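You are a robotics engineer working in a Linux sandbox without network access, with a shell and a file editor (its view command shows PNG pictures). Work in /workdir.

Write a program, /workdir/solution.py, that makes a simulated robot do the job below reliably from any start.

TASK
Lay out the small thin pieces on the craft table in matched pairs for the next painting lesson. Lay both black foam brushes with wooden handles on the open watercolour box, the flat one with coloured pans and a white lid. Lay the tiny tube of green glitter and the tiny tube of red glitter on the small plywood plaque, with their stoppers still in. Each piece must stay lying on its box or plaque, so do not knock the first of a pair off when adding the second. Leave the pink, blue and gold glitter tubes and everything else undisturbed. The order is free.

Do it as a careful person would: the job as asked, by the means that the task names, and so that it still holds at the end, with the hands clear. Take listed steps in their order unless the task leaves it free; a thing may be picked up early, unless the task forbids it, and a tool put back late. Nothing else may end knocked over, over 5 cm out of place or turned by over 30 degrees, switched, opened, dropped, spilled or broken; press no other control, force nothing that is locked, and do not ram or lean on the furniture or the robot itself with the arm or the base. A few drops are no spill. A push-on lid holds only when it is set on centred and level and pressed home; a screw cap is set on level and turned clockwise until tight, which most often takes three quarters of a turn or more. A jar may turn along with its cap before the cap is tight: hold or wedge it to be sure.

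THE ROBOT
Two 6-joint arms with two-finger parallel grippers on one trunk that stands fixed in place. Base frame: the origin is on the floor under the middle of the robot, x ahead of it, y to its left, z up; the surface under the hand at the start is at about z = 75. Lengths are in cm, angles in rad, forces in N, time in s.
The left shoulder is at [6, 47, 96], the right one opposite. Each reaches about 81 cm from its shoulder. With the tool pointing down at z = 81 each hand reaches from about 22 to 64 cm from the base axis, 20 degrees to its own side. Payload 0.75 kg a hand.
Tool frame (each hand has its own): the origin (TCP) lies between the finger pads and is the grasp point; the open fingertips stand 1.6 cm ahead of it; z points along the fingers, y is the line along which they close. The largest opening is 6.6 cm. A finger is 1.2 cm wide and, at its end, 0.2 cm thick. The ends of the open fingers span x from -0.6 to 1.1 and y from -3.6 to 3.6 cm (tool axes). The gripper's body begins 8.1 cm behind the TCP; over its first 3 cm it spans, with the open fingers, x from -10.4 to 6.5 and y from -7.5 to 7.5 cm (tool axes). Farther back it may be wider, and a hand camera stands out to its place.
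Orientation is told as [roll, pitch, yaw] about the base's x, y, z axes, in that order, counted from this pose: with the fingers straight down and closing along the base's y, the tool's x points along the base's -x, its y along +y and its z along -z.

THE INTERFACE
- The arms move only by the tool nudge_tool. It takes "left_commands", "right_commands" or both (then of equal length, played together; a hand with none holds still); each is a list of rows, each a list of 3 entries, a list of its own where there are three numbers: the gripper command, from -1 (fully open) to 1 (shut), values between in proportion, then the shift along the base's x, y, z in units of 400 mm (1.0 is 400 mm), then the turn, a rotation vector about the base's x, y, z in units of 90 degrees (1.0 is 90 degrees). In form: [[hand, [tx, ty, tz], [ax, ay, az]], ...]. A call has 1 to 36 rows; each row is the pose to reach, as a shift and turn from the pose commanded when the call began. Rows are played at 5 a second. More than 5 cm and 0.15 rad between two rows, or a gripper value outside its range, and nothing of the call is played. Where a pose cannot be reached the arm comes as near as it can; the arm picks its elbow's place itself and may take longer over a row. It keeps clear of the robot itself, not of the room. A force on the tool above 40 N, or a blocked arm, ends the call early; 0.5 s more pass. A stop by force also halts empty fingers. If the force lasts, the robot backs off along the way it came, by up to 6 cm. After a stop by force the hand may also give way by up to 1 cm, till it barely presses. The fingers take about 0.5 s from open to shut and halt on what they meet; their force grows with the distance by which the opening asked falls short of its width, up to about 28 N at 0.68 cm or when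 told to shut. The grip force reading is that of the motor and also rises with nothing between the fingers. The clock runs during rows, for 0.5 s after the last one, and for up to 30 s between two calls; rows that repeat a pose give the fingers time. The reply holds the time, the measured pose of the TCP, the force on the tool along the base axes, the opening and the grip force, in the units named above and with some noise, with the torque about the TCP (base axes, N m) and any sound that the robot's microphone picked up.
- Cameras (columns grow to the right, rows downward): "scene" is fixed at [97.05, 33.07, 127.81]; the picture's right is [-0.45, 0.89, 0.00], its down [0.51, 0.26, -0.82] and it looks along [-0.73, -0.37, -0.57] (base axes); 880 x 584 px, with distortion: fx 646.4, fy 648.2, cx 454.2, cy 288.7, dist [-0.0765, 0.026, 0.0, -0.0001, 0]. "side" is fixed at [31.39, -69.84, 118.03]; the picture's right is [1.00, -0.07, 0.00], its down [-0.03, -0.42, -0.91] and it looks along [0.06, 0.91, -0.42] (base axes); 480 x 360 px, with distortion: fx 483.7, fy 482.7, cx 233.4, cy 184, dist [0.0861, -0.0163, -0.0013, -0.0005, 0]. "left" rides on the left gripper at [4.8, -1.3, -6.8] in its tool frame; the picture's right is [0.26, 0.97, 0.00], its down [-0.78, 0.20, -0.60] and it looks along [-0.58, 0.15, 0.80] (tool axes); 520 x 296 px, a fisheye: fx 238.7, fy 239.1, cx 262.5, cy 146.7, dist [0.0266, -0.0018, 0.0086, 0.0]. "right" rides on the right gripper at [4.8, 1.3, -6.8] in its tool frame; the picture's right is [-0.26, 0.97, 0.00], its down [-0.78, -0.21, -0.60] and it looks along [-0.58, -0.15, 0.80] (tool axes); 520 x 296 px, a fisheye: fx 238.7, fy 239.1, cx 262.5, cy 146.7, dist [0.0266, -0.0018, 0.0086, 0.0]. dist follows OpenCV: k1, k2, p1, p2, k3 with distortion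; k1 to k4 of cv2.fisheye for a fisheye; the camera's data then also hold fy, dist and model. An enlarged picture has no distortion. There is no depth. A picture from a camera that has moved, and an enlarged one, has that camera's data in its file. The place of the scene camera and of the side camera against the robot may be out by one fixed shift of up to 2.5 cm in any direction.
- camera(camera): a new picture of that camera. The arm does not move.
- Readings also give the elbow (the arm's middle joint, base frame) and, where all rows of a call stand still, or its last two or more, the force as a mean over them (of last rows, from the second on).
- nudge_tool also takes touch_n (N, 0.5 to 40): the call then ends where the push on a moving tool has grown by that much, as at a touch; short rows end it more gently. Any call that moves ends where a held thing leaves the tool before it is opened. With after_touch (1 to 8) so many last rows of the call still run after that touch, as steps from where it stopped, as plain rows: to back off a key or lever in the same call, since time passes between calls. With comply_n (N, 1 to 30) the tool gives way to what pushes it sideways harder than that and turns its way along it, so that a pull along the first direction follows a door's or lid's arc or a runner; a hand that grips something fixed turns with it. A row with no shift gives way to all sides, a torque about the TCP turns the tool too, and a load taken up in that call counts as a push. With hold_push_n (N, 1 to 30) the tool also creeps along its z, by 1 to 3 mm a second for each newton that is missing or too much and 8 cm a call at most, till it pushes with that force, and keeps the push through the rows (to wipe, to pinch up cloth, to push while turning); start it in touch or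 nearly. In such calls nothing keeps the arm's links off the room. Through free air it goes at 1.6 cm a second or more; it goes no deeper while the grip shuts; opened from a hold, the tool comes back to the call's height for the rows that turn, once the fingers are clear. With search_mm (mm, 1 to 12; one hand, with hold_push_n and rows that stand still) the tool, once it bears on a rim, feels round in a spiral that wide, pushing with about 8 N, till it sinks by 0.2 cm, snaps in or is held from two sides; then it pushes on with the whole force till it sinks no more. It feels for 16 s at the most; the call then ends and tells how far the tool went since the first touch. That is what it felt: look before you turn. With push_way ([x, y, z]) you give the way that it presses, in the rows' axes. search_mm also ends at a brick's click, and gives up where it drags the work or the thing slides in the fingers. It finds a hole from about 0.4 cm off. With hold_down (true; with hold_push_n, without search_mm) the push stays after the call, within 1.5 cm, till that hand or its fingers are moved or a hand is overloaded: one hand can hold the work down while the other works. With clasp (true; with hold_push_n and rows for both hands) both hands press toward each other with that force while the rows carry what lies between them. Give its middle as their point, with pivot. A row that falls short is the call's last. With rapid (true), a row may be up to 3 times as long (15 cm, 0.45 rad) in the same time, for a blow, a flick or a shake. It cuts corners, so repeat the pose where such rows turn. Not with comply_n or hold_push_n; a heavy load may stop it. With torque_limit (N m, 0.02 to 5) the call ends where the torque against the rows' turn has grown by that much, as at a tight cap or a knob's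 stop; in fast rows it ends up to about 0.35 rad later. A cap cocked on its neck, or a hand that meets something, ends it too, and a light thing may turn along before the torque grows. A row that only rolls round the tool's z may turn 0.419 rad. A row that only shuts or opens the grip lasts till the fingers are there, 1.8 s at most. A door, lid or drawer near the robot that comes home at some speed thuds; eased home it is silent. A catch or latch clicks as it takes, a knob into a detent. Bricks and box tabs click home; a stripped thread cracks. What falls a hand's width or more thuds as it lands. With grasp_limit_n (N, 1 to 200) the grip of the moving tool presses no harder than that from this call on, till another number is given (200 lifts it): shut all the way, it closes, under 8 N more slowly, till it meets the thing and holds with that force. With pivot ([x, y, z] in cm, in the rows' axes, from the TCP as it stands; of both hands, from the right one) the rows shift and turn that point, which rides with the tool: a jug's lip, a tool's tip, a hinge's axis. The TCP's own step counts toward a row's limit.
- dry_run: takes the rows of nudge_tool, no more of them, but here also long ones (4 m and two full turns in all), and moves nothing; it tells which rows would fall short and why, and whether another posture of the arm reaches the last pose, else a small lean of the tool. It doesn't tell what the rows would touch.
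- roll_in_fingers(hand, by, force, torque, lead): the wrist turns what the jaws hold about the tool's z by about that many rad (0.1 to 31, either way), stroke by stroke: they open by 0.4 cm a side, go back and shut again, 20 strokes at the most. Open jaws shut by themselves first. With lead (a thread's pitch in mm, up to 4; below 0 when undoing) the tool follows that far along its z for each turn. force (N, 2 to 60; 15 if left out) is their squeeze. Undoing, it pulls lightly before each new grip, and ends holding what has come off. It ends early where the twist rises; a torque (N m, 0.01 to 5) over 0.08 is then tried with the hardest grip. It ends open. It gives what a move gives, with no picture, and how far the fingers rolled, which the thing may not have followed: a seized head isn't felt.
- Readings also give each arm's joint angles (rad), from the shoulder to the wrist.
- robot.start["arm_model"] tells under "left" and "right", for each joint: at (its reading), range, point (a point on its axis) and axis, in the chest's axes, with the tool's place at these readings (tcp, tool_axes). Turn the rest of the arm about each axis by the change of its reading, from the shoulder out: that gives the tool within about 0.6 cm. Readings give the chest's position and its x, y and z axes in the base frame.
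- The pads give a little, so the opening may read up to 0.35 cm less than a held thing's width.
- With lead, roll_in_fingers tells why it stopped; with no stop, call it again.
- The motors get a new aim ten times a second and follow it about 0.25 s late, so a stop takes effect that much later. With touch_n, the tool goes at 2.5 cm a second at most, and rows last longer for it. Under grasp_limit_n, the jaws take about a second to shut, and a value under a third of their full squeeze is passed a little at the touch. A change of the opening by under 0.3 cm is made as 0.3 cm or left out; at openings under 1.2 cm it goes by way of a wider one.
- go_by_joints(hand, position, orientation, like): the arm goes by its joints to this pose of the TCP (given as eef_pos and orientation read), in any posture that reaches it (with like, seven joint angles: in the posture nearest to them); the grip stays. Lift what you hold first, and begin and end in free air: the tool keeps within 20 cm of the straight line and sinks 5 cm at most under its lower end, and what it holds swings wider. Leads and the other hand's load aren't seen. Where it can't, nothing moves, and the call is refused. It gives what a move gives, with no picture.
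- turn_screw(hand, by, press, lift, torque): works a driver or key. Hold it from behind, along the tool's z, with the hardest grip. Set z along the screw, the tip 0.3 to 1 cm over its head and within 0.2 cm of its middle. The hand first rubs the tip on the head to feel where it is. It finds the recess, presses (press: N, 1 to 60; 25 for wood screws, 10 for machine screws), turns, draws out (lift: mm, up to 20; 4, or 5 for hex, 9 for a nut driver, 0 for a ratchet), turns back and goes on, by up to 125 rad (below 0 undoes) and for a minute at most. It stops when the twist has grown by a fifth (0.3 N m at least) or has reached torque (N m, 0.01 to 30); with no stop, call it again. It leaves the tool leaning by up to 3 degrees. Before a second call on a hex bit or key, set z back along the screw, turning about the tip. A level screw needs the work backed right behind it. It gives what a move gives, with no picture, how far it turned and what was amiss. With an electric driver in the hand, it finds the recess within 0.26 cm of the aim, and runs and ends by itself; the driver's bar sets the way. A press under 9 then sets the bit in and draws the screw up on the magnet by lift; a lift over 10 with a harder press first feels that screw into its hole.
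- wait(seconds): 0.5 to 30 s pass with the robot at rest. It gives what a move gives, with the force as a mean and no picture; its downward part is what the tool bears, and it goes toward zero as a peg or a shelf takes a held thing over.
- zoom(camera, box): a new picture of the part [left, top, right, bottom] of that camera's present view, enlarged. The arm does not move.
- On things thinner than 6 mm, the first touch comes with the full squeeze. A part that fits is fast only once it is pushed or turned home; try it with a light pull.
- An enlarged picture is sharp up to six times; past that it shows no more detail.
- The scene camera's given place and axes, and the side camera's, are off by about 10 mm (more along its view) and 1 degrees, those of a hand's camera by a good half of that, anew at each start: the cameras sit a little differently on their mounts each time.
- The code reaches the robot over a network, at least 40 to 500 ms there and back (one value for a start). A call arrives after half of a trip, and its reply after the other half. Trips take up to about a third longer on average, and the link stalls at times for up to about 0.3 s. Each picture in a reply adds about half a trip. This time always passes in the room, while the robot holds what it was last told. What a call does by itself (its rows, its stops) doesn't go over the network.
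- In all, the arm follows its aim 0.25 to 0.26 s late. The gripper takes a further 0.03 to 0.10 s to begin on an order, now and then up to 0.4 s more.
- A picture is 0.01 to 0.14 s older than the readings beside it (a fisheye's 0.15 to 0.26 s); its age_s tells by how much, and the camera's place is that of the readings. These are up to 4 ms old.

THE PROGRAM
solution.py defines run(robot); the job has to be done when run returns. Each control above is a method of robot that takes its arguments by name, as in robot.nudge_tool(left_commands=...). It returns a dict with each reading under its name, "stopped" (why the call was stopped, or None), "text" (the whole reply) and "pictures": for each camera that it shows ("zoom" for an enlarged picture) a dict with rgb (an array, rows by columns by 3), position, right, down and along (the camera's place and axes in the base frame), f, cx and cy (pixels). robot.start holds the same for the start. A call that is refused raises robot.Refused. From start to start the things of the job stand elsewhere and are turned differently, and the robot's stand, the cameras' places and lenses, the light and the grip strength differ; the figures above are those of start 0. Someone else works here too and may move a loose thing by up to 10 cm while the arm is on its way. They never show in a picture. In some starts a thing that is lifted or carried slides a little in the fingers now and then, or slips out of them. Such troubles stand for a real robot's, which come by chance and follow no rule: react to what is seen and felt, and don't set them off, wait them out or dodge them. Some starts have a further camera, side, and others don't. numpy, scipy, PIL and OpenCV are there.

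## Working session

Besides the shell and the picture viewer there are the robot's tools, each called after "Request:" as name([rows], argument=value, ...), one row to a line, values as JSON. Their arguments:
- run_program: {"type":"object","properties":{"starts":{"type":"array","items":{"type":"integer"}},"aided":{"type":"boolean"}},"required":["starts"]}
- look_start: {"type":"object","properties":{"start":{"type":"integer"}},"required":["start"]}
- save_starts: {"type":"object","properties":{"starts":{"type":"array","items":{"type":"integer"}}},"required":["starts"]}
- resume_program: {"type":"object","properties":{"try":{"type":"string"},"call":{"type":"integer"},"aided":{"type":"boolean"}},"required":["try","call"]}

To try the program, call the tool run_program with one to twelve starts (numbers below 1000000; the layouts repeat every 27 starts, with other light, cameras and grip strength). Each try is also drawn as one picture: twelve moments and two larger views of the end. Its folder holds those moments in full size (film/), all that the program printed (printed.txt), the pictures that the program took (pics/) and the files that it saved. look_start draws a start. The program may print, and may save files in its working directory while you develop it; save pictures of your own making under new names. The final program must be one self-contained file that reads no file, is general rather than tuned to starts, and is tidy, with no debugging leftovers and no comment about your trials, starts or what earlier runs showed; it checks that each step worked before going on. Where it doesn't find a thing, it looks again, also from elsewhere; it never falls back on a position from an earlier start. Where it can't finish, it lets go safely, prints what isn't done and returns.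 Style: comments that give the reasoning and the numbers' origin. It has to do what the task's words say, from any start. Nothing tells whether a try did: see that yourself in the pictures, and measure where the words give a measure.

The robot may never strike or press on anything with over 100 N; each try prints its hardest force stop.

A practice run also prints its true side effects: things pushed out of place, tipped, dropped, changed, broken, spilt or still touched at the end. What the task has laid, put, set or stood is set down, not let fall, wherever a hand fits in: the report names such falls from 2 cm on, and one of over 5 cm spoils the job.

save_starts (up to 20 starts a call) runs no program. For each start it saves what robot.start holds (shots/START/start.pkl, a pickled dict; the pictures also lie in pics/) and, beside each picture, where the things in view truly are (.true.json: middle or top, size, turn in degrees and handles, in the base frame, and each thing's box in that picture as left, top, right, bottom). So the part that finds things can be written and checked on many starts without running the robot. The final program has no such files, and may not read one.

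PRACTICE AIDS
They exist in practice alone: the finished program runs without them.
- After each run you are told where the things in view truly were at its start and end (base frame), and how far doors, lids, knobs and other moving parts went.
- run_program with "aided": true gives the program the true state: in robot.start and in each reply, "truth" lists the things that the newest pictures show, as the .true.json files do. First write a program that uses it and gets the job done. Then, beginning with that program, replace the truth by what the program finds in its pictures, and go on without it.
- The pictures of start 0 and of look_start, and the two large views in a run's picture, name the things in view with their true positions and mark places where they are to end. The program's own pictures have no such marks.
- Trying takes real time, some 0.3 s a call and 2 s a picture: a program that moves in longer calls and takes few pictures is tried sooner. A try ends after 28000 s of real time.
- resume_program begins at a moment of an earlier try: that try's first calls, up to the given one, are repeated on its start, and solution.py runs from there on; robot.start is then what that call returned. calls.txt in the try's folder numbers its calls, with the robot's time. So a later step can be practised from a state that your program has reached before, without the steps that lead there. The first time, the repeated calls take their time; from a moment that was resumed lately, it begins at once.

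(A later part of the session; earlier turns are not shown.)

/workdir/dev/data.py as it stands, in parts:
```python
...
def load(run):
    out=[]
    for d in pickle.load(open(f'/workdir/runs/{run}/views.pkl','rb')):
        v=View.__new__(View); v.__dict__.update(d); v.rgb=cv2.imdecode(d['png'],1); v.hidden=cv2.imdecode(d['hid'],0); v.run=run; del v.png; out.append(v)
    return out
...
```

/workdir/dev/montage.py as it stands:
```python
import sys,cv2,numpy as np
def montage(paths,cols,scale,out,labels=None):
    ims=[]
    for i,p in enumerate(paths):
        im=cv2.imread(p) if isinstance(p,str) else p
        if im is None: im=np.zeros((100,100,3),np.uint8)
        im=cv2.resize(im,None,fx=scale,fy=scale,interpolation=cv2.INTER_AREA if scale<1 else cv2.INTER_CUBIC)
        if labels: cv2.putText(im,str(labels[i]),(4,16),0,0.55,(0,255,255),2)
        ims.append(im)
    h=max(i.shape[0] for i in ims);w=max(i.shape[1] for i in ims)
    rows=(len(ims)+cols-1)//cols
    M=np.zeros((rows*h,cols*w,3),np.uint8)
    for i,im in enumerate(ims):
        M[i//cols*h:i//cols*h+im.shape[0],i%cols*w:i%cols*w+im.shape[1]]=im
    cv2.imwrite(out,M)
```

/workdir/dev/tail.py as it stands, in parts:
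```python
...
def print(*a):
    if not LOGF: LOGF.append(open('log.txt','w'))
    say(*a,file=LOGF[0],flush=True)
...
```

```bash
cd /workdir/dev; cat p4.py
```

```text
# ---------------------------------------------------------------------------------------------
# Planning
# ---------------------------------------------------------------------------------------------

OPENING = 2.8        # the fingers' gap on the way down to a piece
CARRY = TABLE + 4.3  # the tip's height with a load: clear of a brush on the box (2.9), yet low
# The hand's outermost corners from the tip, in tool axes: the fingers' bulge, the camera, the
# fingers' rail and the motor's housing.
HAND = np.vstack([grid([-2.8, 2.8], [-4, 4], [-6.5]), grid([5.5], [-2.8, 2.8], [-7.5]),
                  grid([-3, 3], [-7.5, 7.5], [-9.7]), grid([6.1, -7, -10.8], [-3, 3], [-9.8])])

Plan = namedtuple('Plan', 'cost arm piece grasp spot roll')


def raised(poses, by):
    return poses + np.array([0, 0, by, 0, 0, 0])


def at_height(pose, z):
    return raised(pose, max(z - pose[2], 0))


def grasp_table(piece):
    """The ways to hold a piece: hand's yaw against it, roll, pitch, where along it, how deep."""
    grasps = grid([0, np.pi], np.radians([0, -10, 10]), np.radians(range(-40, 41, 8)), piece.GRIPS, [0])
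    roll, pitch = grasps[:, 1], grasps[:, 2]
    grasps[:, 4] = (piece.HEIGHT - tip_height(roll, pitch, OPENING)) / (np.cos(roll) * np.cos(pitch))
    return grasps


def tip_height(roll, pitch, opening):
    """The tip's height at which the lowest corner of a fingertip (1 x 0.2 cm) is just free."""
    return 0.12 + 0.5 * abs(np.sin(pitch)) + (opening / 2 + 0.2) * abs(np.sin(roll))


def hand_pose(spots, grasps, rolls, rest):
    """Hand poses that hold a piece `rest` above its spots (x, y, yaw, ground), row by row."""
    x, y, yaw, ground = spots.T[:4]
    turn, _, pitch, along, depth = grasps.T
    poses = np.array([x + along * np.cos(yaw), y + along * np.sin(yaw), ground + rest,
                      wrap(yaw + turn), rolls, pitch]).T
    poses[..., :3] += depth[..., None] * hand_axes(poses)[..., 2]
    return poses


def pick_pose(piece, spots, grasps):
    return hand_pose(spots, grasps, grasps[..., 1], piece.HEIGHT)


def place_pose(piece, spots, grasps, rolls):
    """The pose at which the piece, or else an opening finger, is about a millimetre off the ground."""
    rest = piece.HEIGHT + 0.1 + piece.WING * abs(np.sin(rolls - grasps[..., 1]))
    poses = hand_pose(spots, grasps, rolls, rest)
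    poses[..., 2] = np.maximum(poses[..., 2], spots[..., 3] + tip_height(rolls, poses[..., 5], 2.0))
    return poses


def strain(arm, poses, slack=0.0):
    """How unwelcome hand poses are for an arm; infinite where they are ruled out."""
    q = arm.joints_for(raised(poses, 2))
    upper, fore, _ = arm.links
    span = np.sqrt(upper ** 2 + fore ** 2 + 2 * upper * fore * np.cos(q[:, 2]))
    body = poses[:, None, :3] + HAND @ hand_axes(poses).transpose(0, 2, 1)
    x, height = body[..., 0], body[..., 2] - TABLE
    # The robot's base plate reaches to x = 17.5 and 8 cm above the table; a margin is added.
    in_plate = np.minimum(18.5 - x, 9.5 - height).max(1)
    # Things up to 12 cm tall stand at the back of the table, beyond the box and the plaque.
    beyond = np.hypot(x, body[..., 1]) - np.maximum(np.hypot(poses[:, :1], poses[:, 1:2]) + 2, 54)
    in_clutter = np.minimum(beyond, 14 - height).max(1)
    # Near full stretch (60.6 cm) friction reads as tens of newtons; a straight wrist flips over.
    cost = (np.maximum(span - 53, 0) / 2) ** 2 + (np.maximum(0.6 - q[:, 4], 0) / 0.2) ** 2
    cost += 0.6 * np.maximum(in_clutter, 0) ** 2 + np.maximum(in_plate + 1.5, 0) ** 2
    cost += np.maximum(5 - height.min(1), 0) ** 2 + np.maximum(abs(q[:, 5]) - 2.3, 0) * 3
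    barred = (span > 57.6 + slack) | (q[:, 4] < 0.3 - 0.1 * slack) | (abs(q[:, 5]) > 2.8 + 0.1 * slack)
    barred |= (abs(q[:, 3]) > 2.0) | (in_plate > 0) | (height.min(1) < 2.5)
    return np.where(barred, np.inf, cost)


def passable(arm, *poses):
    """Whether the arm can go through these poses in straight lines."""
    path = np.vstack([poses[0]] + [arm.line(a, b, 2.0) for a, b in zip(poses, poses[1:])])
    smooth = abs(np.diff(arm.joints_for(path), axis=0)).max() < 0.5
    return smooth and np.isfinite(strain(arm, path, slack=1.2)).all()


def carry_route(start, goal):
    """Up, away from the base plate so that the hand has room to turn, and over to the goal."""
    route = [at_height(start, CARRY), at_height(goal, max(CARRY, goal[2] + 2))]
    if start[0] < 30:
        route.insert(1, np.concatenate([[32], route[0][1:]]))
    return route


# ---------------------------------------------------------------------------------------------
# The job
# ---------------------------------------------------------------------------------------------

class Job:
    def __init__(self, robot):
        self.robot = robot
        self.arms = [Arm(robot, 'left'), Arm(robot, 'right')]
        self.cloth = Cloth()
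        box, plaque = Box('watercolour box'), Plaque('plaque')
        self.supports = [box, plaque]
        self.pieces = [Tube('red glitter tube', plaque, (0.76, 0.4)), Tube('green glitter tube', plaque, (-0.42, 0.1)),
                       Brush('first foam brush', box), Brush('second foam brush', box)]
        for i, piece in enumerate(self.pieces):
            piece.mate = self.pieces[i ^ 1]
        self.scene_error = np.zeros(6)
        self.failed = []  # picks that did not work: arm and pose

    # ----- Looking -----

    def scene(self):
        """The fixed camera's view of the part of the table that the arms can reach."""
        whole = View(self.robot.start['pictures']['scene'])
        height, width = whole.rgb.shape[:2]
        corners = whole.project(grid([16, 68], [-38, 38], [TABLE]))
        box = np.clip([corners.min(0), corners.max(0)], 0, [width, height]).astype(int)
        view = View(self.robot.zoom(camera='scene', box=box.ravel().tolist())['pictures']['zoom'])
        view.correct(self.scene_error)
        return view

    def look(self, arm):
        """A hand camera's view; it also brings the hand's true pose up to date."""
        view = arm.picture()
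        if self.cloth.register(view):
            arm.error = view.error
        return view

    def tour(self, arm, look):
        """Pictures from the parking place and from two places over the arm's half of the table."""
        views = [look(arm)]
        for x, y in ((31, 8), (47, 12)):
            arm.go([x, arm.sign * y, TABLE + 17, 0, 0, 0], step=3)
            views.append(look(arm))
        arm.go(arm.park, step=3)
        return views

    def calibrate(self):
        for arm in self.arms:
            arm.go(arm.park, step=3)
        tours = [self.tour(arm, Arm.picture) for arm in self.arms]
        for arm, views in zip(self.arms, tours):
            arm.find_mount(views)
        scene = self.scene()
        self.cloth.adjust(scene, tours)
        self.scene_error = scene.error
        for arm, views in zip(self.arms, tours):
            arm.error = np.mean([view.error for view in views], 0)

    def survey(self, views=()):
        views = [self.scene(), *views]
        for thing in self.supports + self.pieces:
            if not self.find(thing, views):
                thing.pose = None

    def ground(self, points):
        """The height of what a piece would lie on at these points."""
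        height = np.full(points.shape[:-1], TABLE)
        for support in self.supports:
            if support.pose is not None:
                height = np.where(support.inside(points) > 0, support.top(points), height)
        return height

    def spot(self, piece):
        return np.append(piece.pose, self.ground(piece.pose[:2]))

    def done(self, piece):
        """Whether the piece was seen lying well within its support."""
        support = piece.support
        if piece.pose is None or support.pose is None:
            return False
        return support.inside(piece.pose[:2]) > 0.7 and support.inside(placed(piece.ENDS, piece.pose)).min() > -0.4

    # ----- Choosing -----

    def room(self, piece, spots):
        """The free space left between the other pieces and this one, fingers included."""
        room = np.full(len(spots), np.inf)
        for other in self.pieces:
            if other is not piece and other.pose is not None:
                room = np.minimum(room, piece.gap(spots[:, :3], *other.discs()))
        return room

    def slots(self, piece):
        """Spots on the piece's support (x, y, yaw, height, cost), with the index of each one's twin."""
        support, mate = piece.support, piece.mate
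        spots = np.column_stack([placed(support.SLOTS, support.pose), support.SLOTS[:, 2] + support.pose[2]])
        cost = support.SLOTS[:, 3]
        if self.done(mate):
            beside = grid([0, -1.3, 1.3], [-support.SPACING, support.SPACING])
            spots = np.vstack([spots, np.column_stack([placed(beside, mate.pose), np.full(6, mate.pose[2])])])
            cost = np.append(cost + 1, 0.4 * abs(beside[:, 0])) + 10 * np.sin(spots[:, 2] - mate.pose[2]) ** 2
        spots, cost = np.vstack([spots, spots + [0, 0, np.pi]]), np.tile(cost, 2)
        room = self.room(piece, spots)
        rim = np.minimum(support.inside(spots[:, :2]) - 1.2, support.inside(placed(piece.ENDS, spots)).min(1))
        cost = cost + support.cost(spots[:, :2]) + 3 * np.maximum(1.5 - room, 0) ** 2 + 20 * np.maximum(0.4 - rim, 0) ** 2
        cost[(room < 0.3) | (rim < 0)] = np.inf
        return np.column_stack([spots, support.top(spots[:, :2]), cost])

    def free_spots(self, piece):
        """Spots on the bare cloth midway between the arms, where one can leave a piece for the other."""
        spots = grid([31, 34, 37], np.arange(-9, 10, 3), np.radians(range(0, 360, 30)))
        room = self.room(piece, spots)
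        for support in self.supports:
            if support.pose is not None:
                room = np.minimum(room, -support.inside(placed(piece.DISCS, spots)).max(1) - 1.4)
        cost = (abs(spots[:, 0] - 33) + abs(spots[:, 1])) / 4 + np.maximum(3 - room, 0) ** 2
        cost[room < 1.5] = np.inf
        spots = np.column_stack([spots, np.full(len(spots), TABLE), cost])
        return spots[np.argsort(cost)[:24]]

    def pick_cost(self, arm, piece, source, grasps):
        poses = pick_pose(piece, np.tile(source, (len(grasps), 1)), grasps)
        cost = strain(arm, poses) + (grasps[:, 1] / 0.08) ** 2 + (grasps[:, 2] / 0.35) ** 2 + (grasps[:, 3] / 1.5) ** 2
        for tried_by, pose in self.failed:
            if tried_by is arm:
                cost += 2 * np.exp(-np.sum((wrap(poses[:, 3:] - pose[3:]) / 0.2) ** 2, 1)) * (np.linalg.norm(poses[:, :2] - pose[:2], axis=1) < 4)
        return cost

    def place_cost(self, arm, piece, spots, grasps):
        """The cost of each spot, grasp and roll, and the rolls."""
        rolls = np.linspace(-piece.ROLL, piece.ROLL, 9)
        i, j, k = grid(range(len(spots)), range(len(grasps)), range(9)).astype(int).T
        cost = np.full(len(i), np.inf)
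        twist = (rolls[k] - grasps[j, 1]) * piece.WING
        rows = np.isfinite(spots[i, 4]) & (abs(twist) < 0.6)
        if rows.any():
            poses = place_pose(piece, spots[i[rows]], grasps[j[rows]], rolls[k[rows]])
            cost[rows] = strain(arm, poses) + 4 * (rolls[k[rows]] / piece.ROLL) ** 2 + spots[i[rows], 4]
        return cost.reshape(len(spots), len(grasps), 9), rolls

    def best(self, piece, source, spots, twins=False):
        """The cheapest plan to take a piece from the source to one of the spots."""
        grasps = grasp_table(piece)
        places = [self.place_cost(arm, piece, spots, grasps) for arm in self.arms]
        rolls = places[0][1]
        places = np.array([cost for cost, _ in places])
        cost = places + np.array([self.pick_cost(arm, piece, source, grasps) for arm in self.arms])[:, None, :, None]
        if twins:
            # The spot beside it has to be reached as well, and the harder one is best taken first.
            later = (places + (grasps[:, 2:3] / 0.35) ** 2).min((0, 2, 3))[np.arange(len(spots)) ^ 1]
            cost += 1.2 * np.minimum(later, 60)[:, None, None]
        for index in np.argsort(cost, axis=None)[:150]:
            a, s, g, r = np.unravel_index(index, cost.shape)
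            if not np.isfinite(cost[a, s, g, r]):
                break
            arm = self.arms[a]
            pick, place = pick_pose(piece, source, grasps[g]), place_pose(piece, spots[s], grasps[g], rolls[r])
            if passable(arm, arm.park, raised(pick, 8), *carry_route(pick, place), raised(place, 8), arm.park):
                return Plan(cost[a, s, g, r], arm, piece, grasps[g], spots[s], rolls[r])
        return Plan(np.inf, None, piece, None, None, None)

    def plan(self, piece):
        """Straight to the support, or by way of a free spot where only the other arm does well there."""
        slots, twins = self.slots(piece), not self.done(piece.mate)
        direct = self.best(piece, self.spot(piece), slots, twins)
        if direct.cost > 8:
            first = self.best(piece, self.spot(piece), self.free_spots(piece))
            if first.arm:
                second = self.best(piece, first.spot[:4], slots, twins)
                cost = first.cost + second.cost + 6
                if second.arm is not first.arm and cost < direct.cost:
                    return first._replace(cost=cost)
        return direct

    # ----- Moving -----

    def fetch(self, plan):
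        """Takes the piece; gives the grasp as it came out, or None."""
        arm, piece, grasp = plan.arm, plan.piece, plan.grasp.copy()
        arm.grip = 1 - 2 * OPENING / FULL_OPENING
        planned = piece.pose
        for height, step in ((8, 3), (3.5, 1.5), (1.5, 0.8)):
            pick = pick_pose(piece, self.spot(piece), grasp)
            if not arm.go(raised(pick, height), step=step):
                self.failed.append((arm, pick))
                return None
            if not self.find(piece, [self.look(arm)], 1.5):
                return None
            piece.pose[2] = planned[2] + wrap(2 * (piece.pose[2] - planned[2])) / 2
        pick = pick_pose(piece, self.spot(piece), grasp)
        for _ in range(3):
            if not arm.go(pick, step=0.5):
                self.failed.append((arm, pick))
                return None
            self.look(arm)
            if abs(arm.pose[2] - pick[2]) < 0.12:
                break
        arm.open_to(0, grasp_limit_n=12)
        if not 0.55 < arm.width < 1.5:
            self.failed.append((arm, pick))
            return None
        grasp[3] += (arm.pose - pick)[:2] @ heading(piece.pose[2])
        grasp[4] -= arm.pose[2] - pick[2]
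        grasp[1:3] = arm.pose[4:]
        return grasp

    def aim(self, plan, grasp, spots):
        """The best place pose for the piece in hand."""
        arm, piece = plan.arm, plan.piece
        cost, rolls = self.place_cost(arm, piece, spots, grasp[None])
        cost = cost[:, 0] + np.minimum(np.linalg.norm(spots[:, :2] - plan.spot[:2], axis=1), 3)[:, None]
        for index in np.argsort(cost, axis=None)[:40]:
            s, r = np.unravel_index(index, cost.shape)
            place = place_pose(piece, spots[s], grasp, rolls[r])
            if np.isfinite(cost[s, r]) and passable(arm, *carry_route(arm.pose, place)):
                return place
        return None

    def lay(self, plan, grasp):
        arm, piece = plan.arm, plan.piece
        place = place_pose(piece, plan.spot, grasp, plan.roll)
        if not arm.go(*carry_route(arm.pose, place)) or arm.width < 0.55:
            return False
        view = self.look(arm)
        if plan.spot[3] > TABLE:
            if not self.find(piece.support, [self.scene(), view], 1.5):
                return False
        arm.go(raised(place, 1.0), step=0.7)
        self.look(arm)
        arm.go(place, step=0.4)
        self.look(arm)
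        return True

    def retire(self, arm):
        """Lets go, rises straight up and parks; gives a picture of the place it has left."""
        if arm.grip > 0.9:
            arm.open_to(arm.width + 0.9, rows=3)
        pose = arm.pose
        arm.go(raised(pose, 1.5), step=0.5)
        arm.go(at_height(pose, TABLE + 9))
        view = self.look(arm)
        arm.go(arm.park, step=3)
        return view

    def work(self):
        self.calibrate()
        views = []
        for _ in range(12):
            self.survey(views)
            todo = [piece for piece in self.pieces if not self.done(piece)]
            if not todo:
                return
            plans = [self.plan(piece) for piece in todo if piece.support is todo[0].support]
            plan = min(plans, key=lambda plan: plan.cost)
            if plan.arm is None:
                return
            grasp = self.fetch(plan)
            if grasp is not None:
                self.lay(plan, grasp)
            views = [self.retire(plan.arm)]
```

```bash
cd /workdir/dev; cat tail.py data.py t8.py; ls /workdir /workdir/runs /workdir/shots | head -120; nproc; free -m
```

```text
import pickle,time
np.set_printoptions(precision=2,suppress=True,linewidth=220)
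USE_TRUTH=True
say=print; LOGF=[]
def print(*a):
    if not LOGF: LOGF.append(open('log.txt','w'))
    say(*a,file=LOGF[0],flush=True)
class Spy:
    def __init__(s,r): s.r=r; s.start=r.start; s.Refused=r.Refused; s.truth=r.start.get('truth') or []; s.n=0; s.t=0; s.last=None
    def __getattr__(s,name):
        def f(**kw):
            rep=getattr(s.r,name)(**kw); s.n+=1; s.t=rep.get('time',s.t)
            if rep.get('pictures'): s.truth=rep.get('truth') or []
            if rep.get('stopped'): print('STOP',s.n,rep['stopped'])
            if 'sound' in rep.get('text',''): print('SOUND',s.n,[l for l in rep['text'].split('\n') if 'sound' in l])
            return rep
        return f
def true_poses(T,thing):
    name={'Box':'paint box','Plaque':'plywood plaque','Tube':'glitter tube','Brush':'foam brush'}[type(thing).__name__]
    out=[]
    for t in T:
        if t['name']!=name: continue
        yaw=np.radians(t['yaw'])
        if name=='glitter tube':
            d=[np.array(u['centre'])-t['centre'] for u in T if u['name']=='stopper']; d=[x for x in d if 2.1<np.linalg.norm(x)<2.5]
            yaw=np.arctan2(d[0][1],d[0][0]) if d else yaw+np.pi/2
        out.append((np.array([*t['centre'][:2],yaw]),t))
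    return out
class Dev(Job):
    def __init__(s,robot):
        super().__init__(robot); s.SAVE=[]; s.tag='cal'; s.known={}
        for a in s.arms:
            def go(*g,a=a,f=a.go,**kw):
                ok=f(*g,**kw); e=a.pose-g[-1]; e[3]=wrap(e[3]); print('   go',a.side[0],ok,np.array(g[-1][:3]),'err',e[:3],np.degrees(e[3:]),'F',round(np.linalg.norm(a.force)),'w',a.width); return ok
            def picture(a=a,f=a.picture):
                v=f(); s.keep(v,a); return v
            a.go=go; a.picture=picture
    def keep(s,v,a=None):
        v.truth=s.robot.truth; v.n=s.robot.n; v.tag=s.tag; v.side=a.side if a else 'scene'; s.SAVE.append(v)
    def tour(s,arm,look): return super().tour(arm,(lambda a:a.picture()) if look is Arm.picture else look)
    def scene(s): v=super().scene(); s.keep(v); return v
    def look(s,arm):
        v=super().look(arm); v.hand=arm.pose; v.width=arm.width; v.reg=s.cloth.dbg
        msg=''
        if s.tag in('fetch','lay','retire'):
            P=arm.pose; A=hand_axes(P); c=true_poses(v.truth,s.cur)
            if c:
                p,t=min(c,key=lambda c:np.linalg.norm(c[0][:2]-P[:2])); msg=f"piece in hand {(np.array(t['centre'])-P[:3])@A} z {t['centre'][2]} dyaw {np.degrees(wrap(2*(p[2]-P[3]))/2):.0f} tilt {t['tilt']}"
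        print('   look',v.n,[int(x) for x in s.cloth.dbg[:2]],round(float(s.cloth.dbg[2]),2),v.error[:3],np.degrees(v.error[3:]),msg); return v
    def calibrate(s):
        super().calibrate(); print('cal',s.cloth.dbg,s.scene_error,[a.camera-a.told_camera for a in s.arms])
    if USE_TRUTH:
      def find(s,thing,views,reach=None):
        c=[x for v in views for x in true_poses(v.truth,thing)][:2]
        if not c: print('   not in view',thing.name); return False
        old=s.known.get(thing)
        if old is None: p=sorted(c,key=lambda c:c[0][1])[-1 if thing.name[0] in 'gs' else 0][0]
        else:
            m=s.known.get(getattr(thing,'mate',None))
            if m is not None and len(c)==2:
                p=min([(c[0][0],c[1][0]),(c[1][0],c[0][0])],key=lambda x:np.sqrt(np.linalg.norm(x[0][:2]-old[:2]))+np.sqrt(np.linalg.norm(x[1][:2]-m[:2])))[0]
            else: p=min(c,key=lambda c:np.linalg.norm(c[0][:2]-old[:2]))[0]
            if np.linalg.norm(p[:2]-old[:2])>1: print('   MOVED',thing.name,old,p,'call',s.robot.n)
            if reach and np.linalg.norm(p[:2]-old[:2])>reach: return False
        thing.pose=p.copy(); s.known[thing]=p.copy(); return True
    def survey(s,*a,**k):
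        s.tag='survey'; r=super().survey(*a,**k); print('survey',s.robot.n,s.robot.t,[(t.name[:6],None if t.pose is None else t.pose) for t in s.supports+s.pieces]); return r
    def fetch(s,plan):
        s.tag='fetch'; s.cur=plan.piece; print('PLAN',plan.piece.name,plan.arm.side,round(plan.cost,1),plan.grasp,plan.spot,round(plan.roll,2)); g=super().fetch(plan); print('grasp',g,plan.arm.width); return g
    def lay(s,*a):
        s.tag='lay'; r=super().lay(*a); print('lay',r); return r
    def retire(s,*a):
        s.tag='retire'; return super().retire(*a)
def run(robot):
    LOGF.clear(); robot=Spy(robot); j=Dev(robot)
    try: j.work()
    finally:
        print('END',[(p.name,bool(j.done(p))) for p in j.pieces])
        out=[]
        for v in j.SAVE:
            d={k:x for k,x in v.__dict__.items() if k in 'f centre read_axes read_place pivot error place axes truth n tag side hand width reg tip'.split()}
            d['png']=cv2.imencode('.png',v.rgb)[1]; d['hid']=cv2.imencode('.png',v.hidden)[1]; out.append(d)
        pickle.dump(out,open('views.pkl','wb'))
import sys,pickle,glob,time; sys.path.insert(0,'/workdir/dev')
exec(''.join(open(f'/workdir/dev/p{i}.py').read() for i in (1,2,3,4)))
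np.set_printoptions(precision=2,suppress=True,linewidth=220)
_t=open('/workdir/dev/tail.py').read(); exec(_t[_t.index('def true_poses'):_t.index('class Dev')])
def load(run):
    out=[]
    for d in pickle.load(open(f'/workdir/runs/{run}/views.pkl','rb')):
        v=View.__new__(View); v.__dict__.update(d); v.rgb=cv2.imdecode(d['png'],1); v.hidden=cv2.imdecode(d['hid'],0); v.run=run; del v.png; out.append(v)
    return out
def runs(*pats): return sorted(p.split('/')[-2] for pat in pats for p in glob.glob(f'/workdir/runs/{pat}/views.pkl'))
from montage import montage
def things():
    b,p=Box('box'),Plaque('plaque')
    return [b,p,Tube('red',p,(0.76,0.4)),Tube('green',p,(-0.42,0.1)),Brush('brush',b)]
def truths(V):
    """per view: name -> list of (pose, z); carries things out of view over from earlier views"""
    TH=things(); last={}; out=[]
    T0=[v for v in V if v.side=='scene'][0].truth
    for T in [T0]+[v.truth for v in V[:6]]+[v.truth for v in V]:
        cur={}
        for th in (TH[0],TH[1],TH[4]): cur[th.name]=[(p,t['centre'][2]) for p,t in true_poses(T,th)]
        tb=[(p+[*(-.37*heading(p[2])),0],t['centre'][2]) for p,t in true_poses(T,TH[2]) if not(p[0]>55 and p[1]>0 and t['centre'][2]<76.1)]
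        if len(tb)==2 and 'red' not in last: tb.sort(key=lambda c:c[0][1]); cur['red']=tb[:1]; cur['green']=tb[1:]
        elif 'red' in last and tb:
            d=lambda c,n:np.sqrt(np.linalg.norm(c[0][:2]-last[n][0][0][:2]))
            if len(tb)==2:
                if d(tb[0],'red')+d(tb[1],'green')>d(tb[1],'red')+d(tb[0],'green'): tb=tb[::-1]
                cur['red']=tb[:1]; cur['green']=tb[1:]
            else:
                n=min(('red','green'),key=lambda n:d(tb[0],n))
                if d(tb[0],n)<1: cur[n]=tb
        last={**last,**{k:x for k,x in cur.items() if x and (k!='brush' or len(x)==2)}}; out.append(dict(last))
    return out[7:]
from data import *
import sys
R=runs(*sys.argv[1:]); res={}
flat=lambda p:np.full(p.shape[:-1],TABLE)
for r in R:
    V=load(r); TR=truths(V); t0=time.time(); line=r[4:]+' '
    for th in things():
        tr=TR[6][th.name]; best=[[] for _ in tr]; false=[]; loc=[[] for _ in tr]
        for v in V[:7]:
            C=candidates(th,v,flat)
            for k,(p,z) in enumerate(tr):
                best[k].append(max([s for q,s in C if np.linalg.norm(q[:2]-p[:2])<1.5]+[0])); loc[k].append(refine(th,v,p,flat)[1])
            for q,s in C:
                if min(np.linalg.norm(q[:2]-p[:2]) for p,z in tr)>2.5: false.append((s,v.side[0],q))
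        f=max(false,key=lambda x:x[0]) if false else (0,'',np.zeros(3))
        res.setdefault(th.name,[]).append(f"{r[9:]:>4} "+' | '.join(' '.join(f'{int(100*b):2d}'+('!' if l>b+.15 and l>.3 else ' ') for b,l in zip(B,L)) for B,L in zip(best,loc))+f' false {f[0]:.2f} {f[1]} {f[2][:2].round()}')
print(time.time()-t0)
for k,L in res.items(): print(k); print('\n'.join(L))
/workdir:
dev
pics
runs
shots
solution.py
start0
view

/workdir/runs:
003_start0
004_start0
004_start27
004_start54
005_start0
006_start0
007_start0
007_start27
008_start17
008_start2
008_start24
009_start109
009_start111
009_start112
009_start113
009_start115
009_start117
009_start119
009_start120
009_start127
009_start129
009_start130
009_start133

/workdir/shots:
0
1
10
11
12
13
14
15
16
17
18
19
2
20
21
22
23
24
25
26
27
28
29
3
30
31
32
33
34
35
36
37
38
39
4
5
6
7
8
9
2
               total        used        free      shared  buff/cache   available
Mem:            3984         348        3215          13         642        3636
Swap:              0           0           0
```

View /workdir/start0/pics/000_scene.png

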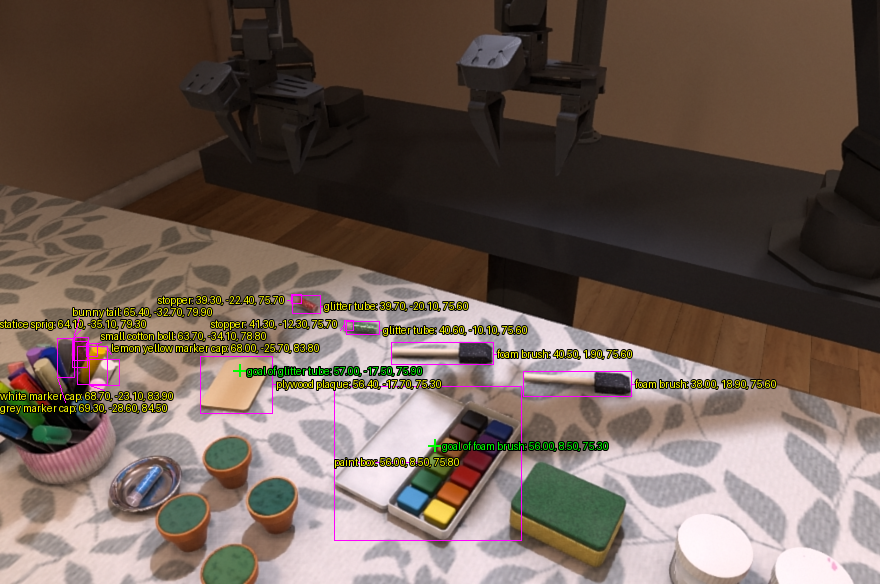

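```bash
cd /workdir/dev; cat montage.py; python - <<'E'
from data import *
V=load('009_start111')
print([(v.tag,v.side,v.rgb.shape[:2]) for v in V])
montage([v.rgb for v in V[:9]],3) if False else None
import inspect
print(V[6].truth)
E
```

```text
import sys,cv2,numpy as np
def montage(paths,cols,scale,out,labels=None):
    ims=[]
    for i,p in enumerate(paths):
        im=cv2.imread(p) if isinstance(p,str) else p
        if im is None: im=np.zeros((100,100,3),np.uint8)
        im=cv2.resize(im,None,fx=scale,fy=scale,interpolation=cv2.INTER_AREA if scale<1 else cv2.INTER_CUBIC)
        if labels: cv2.putText(im,str(labels[i]),(4,16),0,0.55,(0,255,255),2)
        ims.append(im)
    h=max(i.shape[0] for i in ims);w=max(i.shape[1] for i in ims)
    rows=(len(ims)+cols-1)//cols
    M=np.zeros((rows*h,cols*w,3),np.uint8)
    for i,im in enumerate(ims):
        M[i//cols*h:i//cols*h+im.shape[0],i%cols*w:i%cols*w+im.shape[1]]=im
    cv2.imwrite(out,M)
[('cal', 'left', (520, 520)), ('cal', 'left', (520, 520)), ('cal', 'left', (520, 520)), ('cal', 'right', (520, 520)), ('cal', 'right', (520, 520)), ('cal', 'right', (520, 520)), ('cal', 'scene', (580, 880)), ('survey', 'scene', (580, 880)), ('fetch', 'right', (520, 520)), ('fetch', 'right', (520, 520)), ('fetch', 'right', (520, 520)), ('fetch', 'right', (520, 520)), ('lay', 'right', (520, 520)), ('lay', 'scene', (580, 880)), ('lay', 'right', (520, 520)), ('lay', 'right', (520, 520)), ('retire', 'right', (520, 520)), ('survey', 'scene', (580, 880)), ('fetch', 'right', (520, 520)), ('fetch', 'right', (520, 520)), ('fetch', 'right', (520, 520)), ('fetch', 'right', (520, 520)), ('lay', 'right', (520, 520)), ('lay', 'scene', (580, 880)), ('lay', 'right', (520, 520)), ('lay', 'right', (520, 520)), ('retire', 'right', (520, 520)), ('survey',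 'scene', (580, 880)), ('fetch', 'left', (520, 520)), ('fetch', 'left', (520, 520)), ('fetch', 'left', (520, 520)), ('fetch', 'left', (520, 520)), ('fetch', 'left', (520, 520)), ('lay', 'left', (520, 520)), ('lay', 'scene', (580, 880)), ('lay', 'left', (520, 520)), ('lay', 'left', (520, 520)), ('retire', 'left', (520, 520)), ('survey', 'scene', (580, 880)), ('fetch', 'left', (520, 520)), ('fetch', 'left', (520, 520)), ('fetch', 'left', (520, 520)), ('fetch', 'left', (520, 520)), ('lay', 'left', (520, 520)), ('lay', 'scene', (580, 880)), ('lay', 'left', (520, 520)), ('lay', 'left', (520, 520)), ('retire', 'left', (520, 520)), ('survey', 'scene', (580, 880))]
[{'name': 'foam brush', 'centre': [28.4, 8.1, 75.6], 'size': [12.8, 2.8, 1.2], 'yaw': 163.0, 'tilt': 0, 'foot_top_z': [75.0, 76.2]}, {'name': 'paint box', 'centre': [45.9, 5.4, 75.8], 'size': [16.5, 13.4, 1.6], 'yaw': 88.0, 'tilt': 0, 'foot_top_z': [75.0, 76.6]}, {'name': 'foam brush', 'centre': [36.2, 29.4, 75.6], 'size': [12.8, 2.5, 1.2], 'yaw': 17.0, 'tilt': 1, 'foot_top_z': [74.8, 76.3]}, {'name': 'glitter tube', 'centre': [35.6, -10.1, 75.6], 'size': [1.2, 1.2, 4.4], 'yaw': -170.0, 'tilt': 89, 'foot_top_z': [74.9, 76.4]}, {'name': 'plywood plaque', 'centre': [54.0, -22.8, 75.3], 'size': [9.2, 6.0, 0.6], 'yaw': 28.0, 'tilt': 0, 'foot_top_z': [75.0, 75.6]}, {'name': 'glitter tube', 'centre': [34.7, -20.2, 75.6], 'size': [1.2, 1.2, 4.4], 'yaw': 165.0, 'tilt': 89, 'foot_top_z': [74.9, 76.4]}, {'name': 'stopper', 'centre': [34.3, -22.4, 75.7], 'size': [1.4, 1.4, 0.2], 'yaw': 165.0, 'tilt': 89, 'foot_top_z': [74.9, 76.5]}, {'name': 'white paint jar lid', 'centre': [53.0, 37.0, 79.7], 'size': [6.3, 6.3, 1.4], 'yaw': -90.0, 'tilt': 0, 'foot_top_z': [79.0, 80.3]}, {'name': 'white paint jar', 'centre': [53.0, 37.0, 77.5],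 'size': [5.8, 5.8, 5.0], 'yaw': -90.0, 'tilt': 0, 'foot_top_z': [75.0, 80.0]}, {'name': 'sponge', 'centre': [52.5, 24.0, 76.6], 'corners': [[55.1, 19.3, 75.3], [55.9, 28.2, 75.3], [49.9, 28.7, 75.3], [49.1, 19.8, 76.7]], 'top_z': 78.2}, {'name': 'pink paint jar lid', 'centre': [53.0, 45.0, 79.7], 'size': [6.3, 6.3, 1.4], 'yaw': -90.0, 'tilt': 0, 'foot_top_z': [79.0, 80.3]}, {'name': 'stopper', 'centre': [36.3, -12.3, 75.7], 'size': [1.4, 1.4, 0.2], 'yaw': -170.0, 'tilt': 89, 'foot_top_z': [74.9, 76.5]}, {'name': 'pink paint jar', 'centre': [53.0, 45.0, 77.5], 'size': [5.8, 5.8, 5.0], 'yaw': -90.0, 'tilt': 0, 'foot_top_z': [75.0, 80.0]}, {'name': 'small cotton boll', 'centre': [58.7, -34.1, 78.8], 'size': [2.4, 1.4, 1.9], 'yaw': 180.0, 'tilt': 0, 'foot_top_z': [77.9, 79.8]}, {'name': 'statice sprig', 'centre': [59.1, -35.1, 79.3], 'size': [2.2, 1.6, 2.9], 'yaw': 180.0, 'tilt': 0, 'foot_top_z': [77.9, 80.7]}, {'name': 'bunny tail', 'centre': [60.4, -32.7, 79.9], 'size': [1.2, 1.4, 4.0], 'yaw': 180.0, 'tilt': 0, 'foot_top_z': [77.9, 81.8]}]
```

```bash
cd /workdir/dev; python - <<'E'
from data import *
V=load('009_start111')
ix=[0,1,2,3,4,5,8,9,10,12,16,43]
montage([V[i].rgb[...,::-1].copy() for i in ix],4,0.8,'/workdir/view/m.png',[f'{i} {V[i].tag}' for i in ix])
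E
python t8.py '008*' '009*'
```

```text
2.3920745849609375
box
  17  0   0   0!  0  72  78  97  false 0.21 r [ 18. -21.]
   2  0  79   0!  0   0! 92  98  false 0.20 l [60. -2.]
  24  0  54  98   0   0!  0! 98  false 0.22 l [61. -8.]
 111  0  70   0!  0   0! 89  98  false 0.21 l [71. -6.]
 112  0  89  58   0   0  50   0! false 0.21 r [ 69. -16.]
 113  0  78  87   0   0  96  98  false 0.21 l [71. -5.]
 117  0  67  98   0   0   0!  0! false 0.22 r [ 63. -15.]
 119  0   0!  0!  0  77   0!  0! false 0.21 r [ 69. -15.]
 120  0   0  74   0   0!  0!  0! false 0.21 r [ 20. -24.]
 127  0  86  82   0  88  73  98  false 0.23 l [67. -7.]
 129  0   0   0!  0  72   0! 98  false 0.24 r [ 63. -21.]
 133  0   0! 69   0   0   0   0! false 0.24 l [ 69. -11.]
plaque
  17  0   0   0   0! 75  71   0! false 0.60 l [21. 13.]
   2  0   0   0  57   0! 80  76  false 0.49 r [71. -0.]
  24  0   0   0  52  79  78  78  false 0.47 r [ 69. -44.]
 111  0   0   0  78  45  67  79  false 0.67 s [19. 18.]
 112  0   0  56   0  76  80  78  false 0.63 s [ 23. -10.]
 113  0   0  62   0  75  78  80  false 0.65 s [ 19. -22.]
 117  0   0   0  71   0  64  76  false 0.65 s [ 18. -13.]
 119  0   0   0  69  66   0!  0! false 0.60 l [21. 13.]
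 120  0   0   0   0! 64  56   0! false 0.61 l [21. 14.]
 127  0   0   0  77   0  59  77  false 0.68 r [ 20. -20.]
 129  0   0   0  79   0  81  81  false 0.58 s [ 18. -36.]
 133  0   0   0  42  63  68  78  false 0.64 l [22. 13.]
red
  17  0   0   0  71   0  76  74  false 0.57 r [ 68. -38.]
   2  0   0   0  72  75   0  68  false 0.77 r [50.  4.]
  24  0   0   0  74  75  78  72  false 0.74 s [ 64. -39.]
 111  0   0   0  73  73  78  73  false 0.67 l [51.  3.]
 112  0   0   0  73   0  77  74  false 0.83 s [ 70. -35.]
 113  0   0   0  70  71  76  75  false 0.73 l [54.  6.]
 117  0   0   0  73  72  77  68  false 0.80 s [ 63. -35.]
 119  0   0   0  70   0  76  72  false 0.76 r [52. -2.]
 120  0   0   0  70   0  75  66  false 0.69 r [53. -6.]
 127  0   0   0  73  71  77  67  false 0.75 s [ 69. -44.]
 129  0   0   0  68  72  76  75  false 0.55 l [51. -3.]
 133  0  73   0  71  50  77  73  false 0.66 s [62.  5.]
green
  17  0   0   0  76  67  76  75  false 0.74 l [59. 23.]
   2  0  78   0   0  75   0  61  false 0.78 l [71.  1.]
  24  0  67   0  77  76  70  65  false 0.89 s [ 63. -33.]
 111  0  78   0   0  73  75  71  false 0.74 s [ 70. -28.]
 112  0  77   0  77  69  77  69  false 0.81 s [ 66. -39.]
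 113  0  78   0  74  72  73  72  false 0.82 r [69. -1.]
 117  0  78   0  77  71  77  63  false 0.81 s [ 67. -12.]
 119  0  75   0  76  63  76  67  false 0.82 r [52.  2.]
 120  0  75   0  75  66  74  69  false 0.77 l [59. 22.]
 127  0  77   0  76  74  74  70  false 0.78 l [49.  0.]
 129  0   0   0  78  68  77  69  false 0.84 r [ 68. -18.]
 133  0  48  26  76  68  77  67  false 0.77 l [60.  2.]
brush
  17  0   0  68   0  71  59  77  | 54  78  78   0  59   0  77  false 0.63 r [57. -7.]
   2  0  80   0   0  78   0  74  | 76  59  75   0   0   0  79  false 0.63 s [16. -2.]
  24  0  66   0   0  78   0  75  |  0  79   0   0  79   0  77  false 0.72 r [ 75. -32.]
 111  0  76   0   0  77   0  77  | 68  72  37   0   0   0  76  false 0.66 s [ 66. -35.]
 112 64  73  80   0   0  66  75  | 75  76  60   0  64   0  79  false 0.56 s [28.  8.]
 113  0  78   0   0  78   0  74  | 75  75   0   0  68   0  77  false 0.60 l [52.  8.]
 117  0  69   0   0  70   0  59  |  0  75  77   0  67  64  72  false 0.64 r [46.  2.]
 119  0  76  55   0  47  41  78  | 77  71  67   0  58   0  72  false 0.63 s [ 70. -36.]
 120 79  76  56   0  50   0  74  |  0  76  73   0   0   0  66  false 0.49 s [54. -7.]
 127  0  77  29   0  79   0  77  | 74   0! 77   0   0   0  78  false 0.69 s [ 67. -48.]
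 129  0  79   0   0  79   0  76  | 78  76  78   0   0   0  77  false 0.53 s [ 16. -27.]
 133  0  77   0   0  57   0  75  | 71  79   0   0   0   0  80  false 0.59 l [60.  7.]
```

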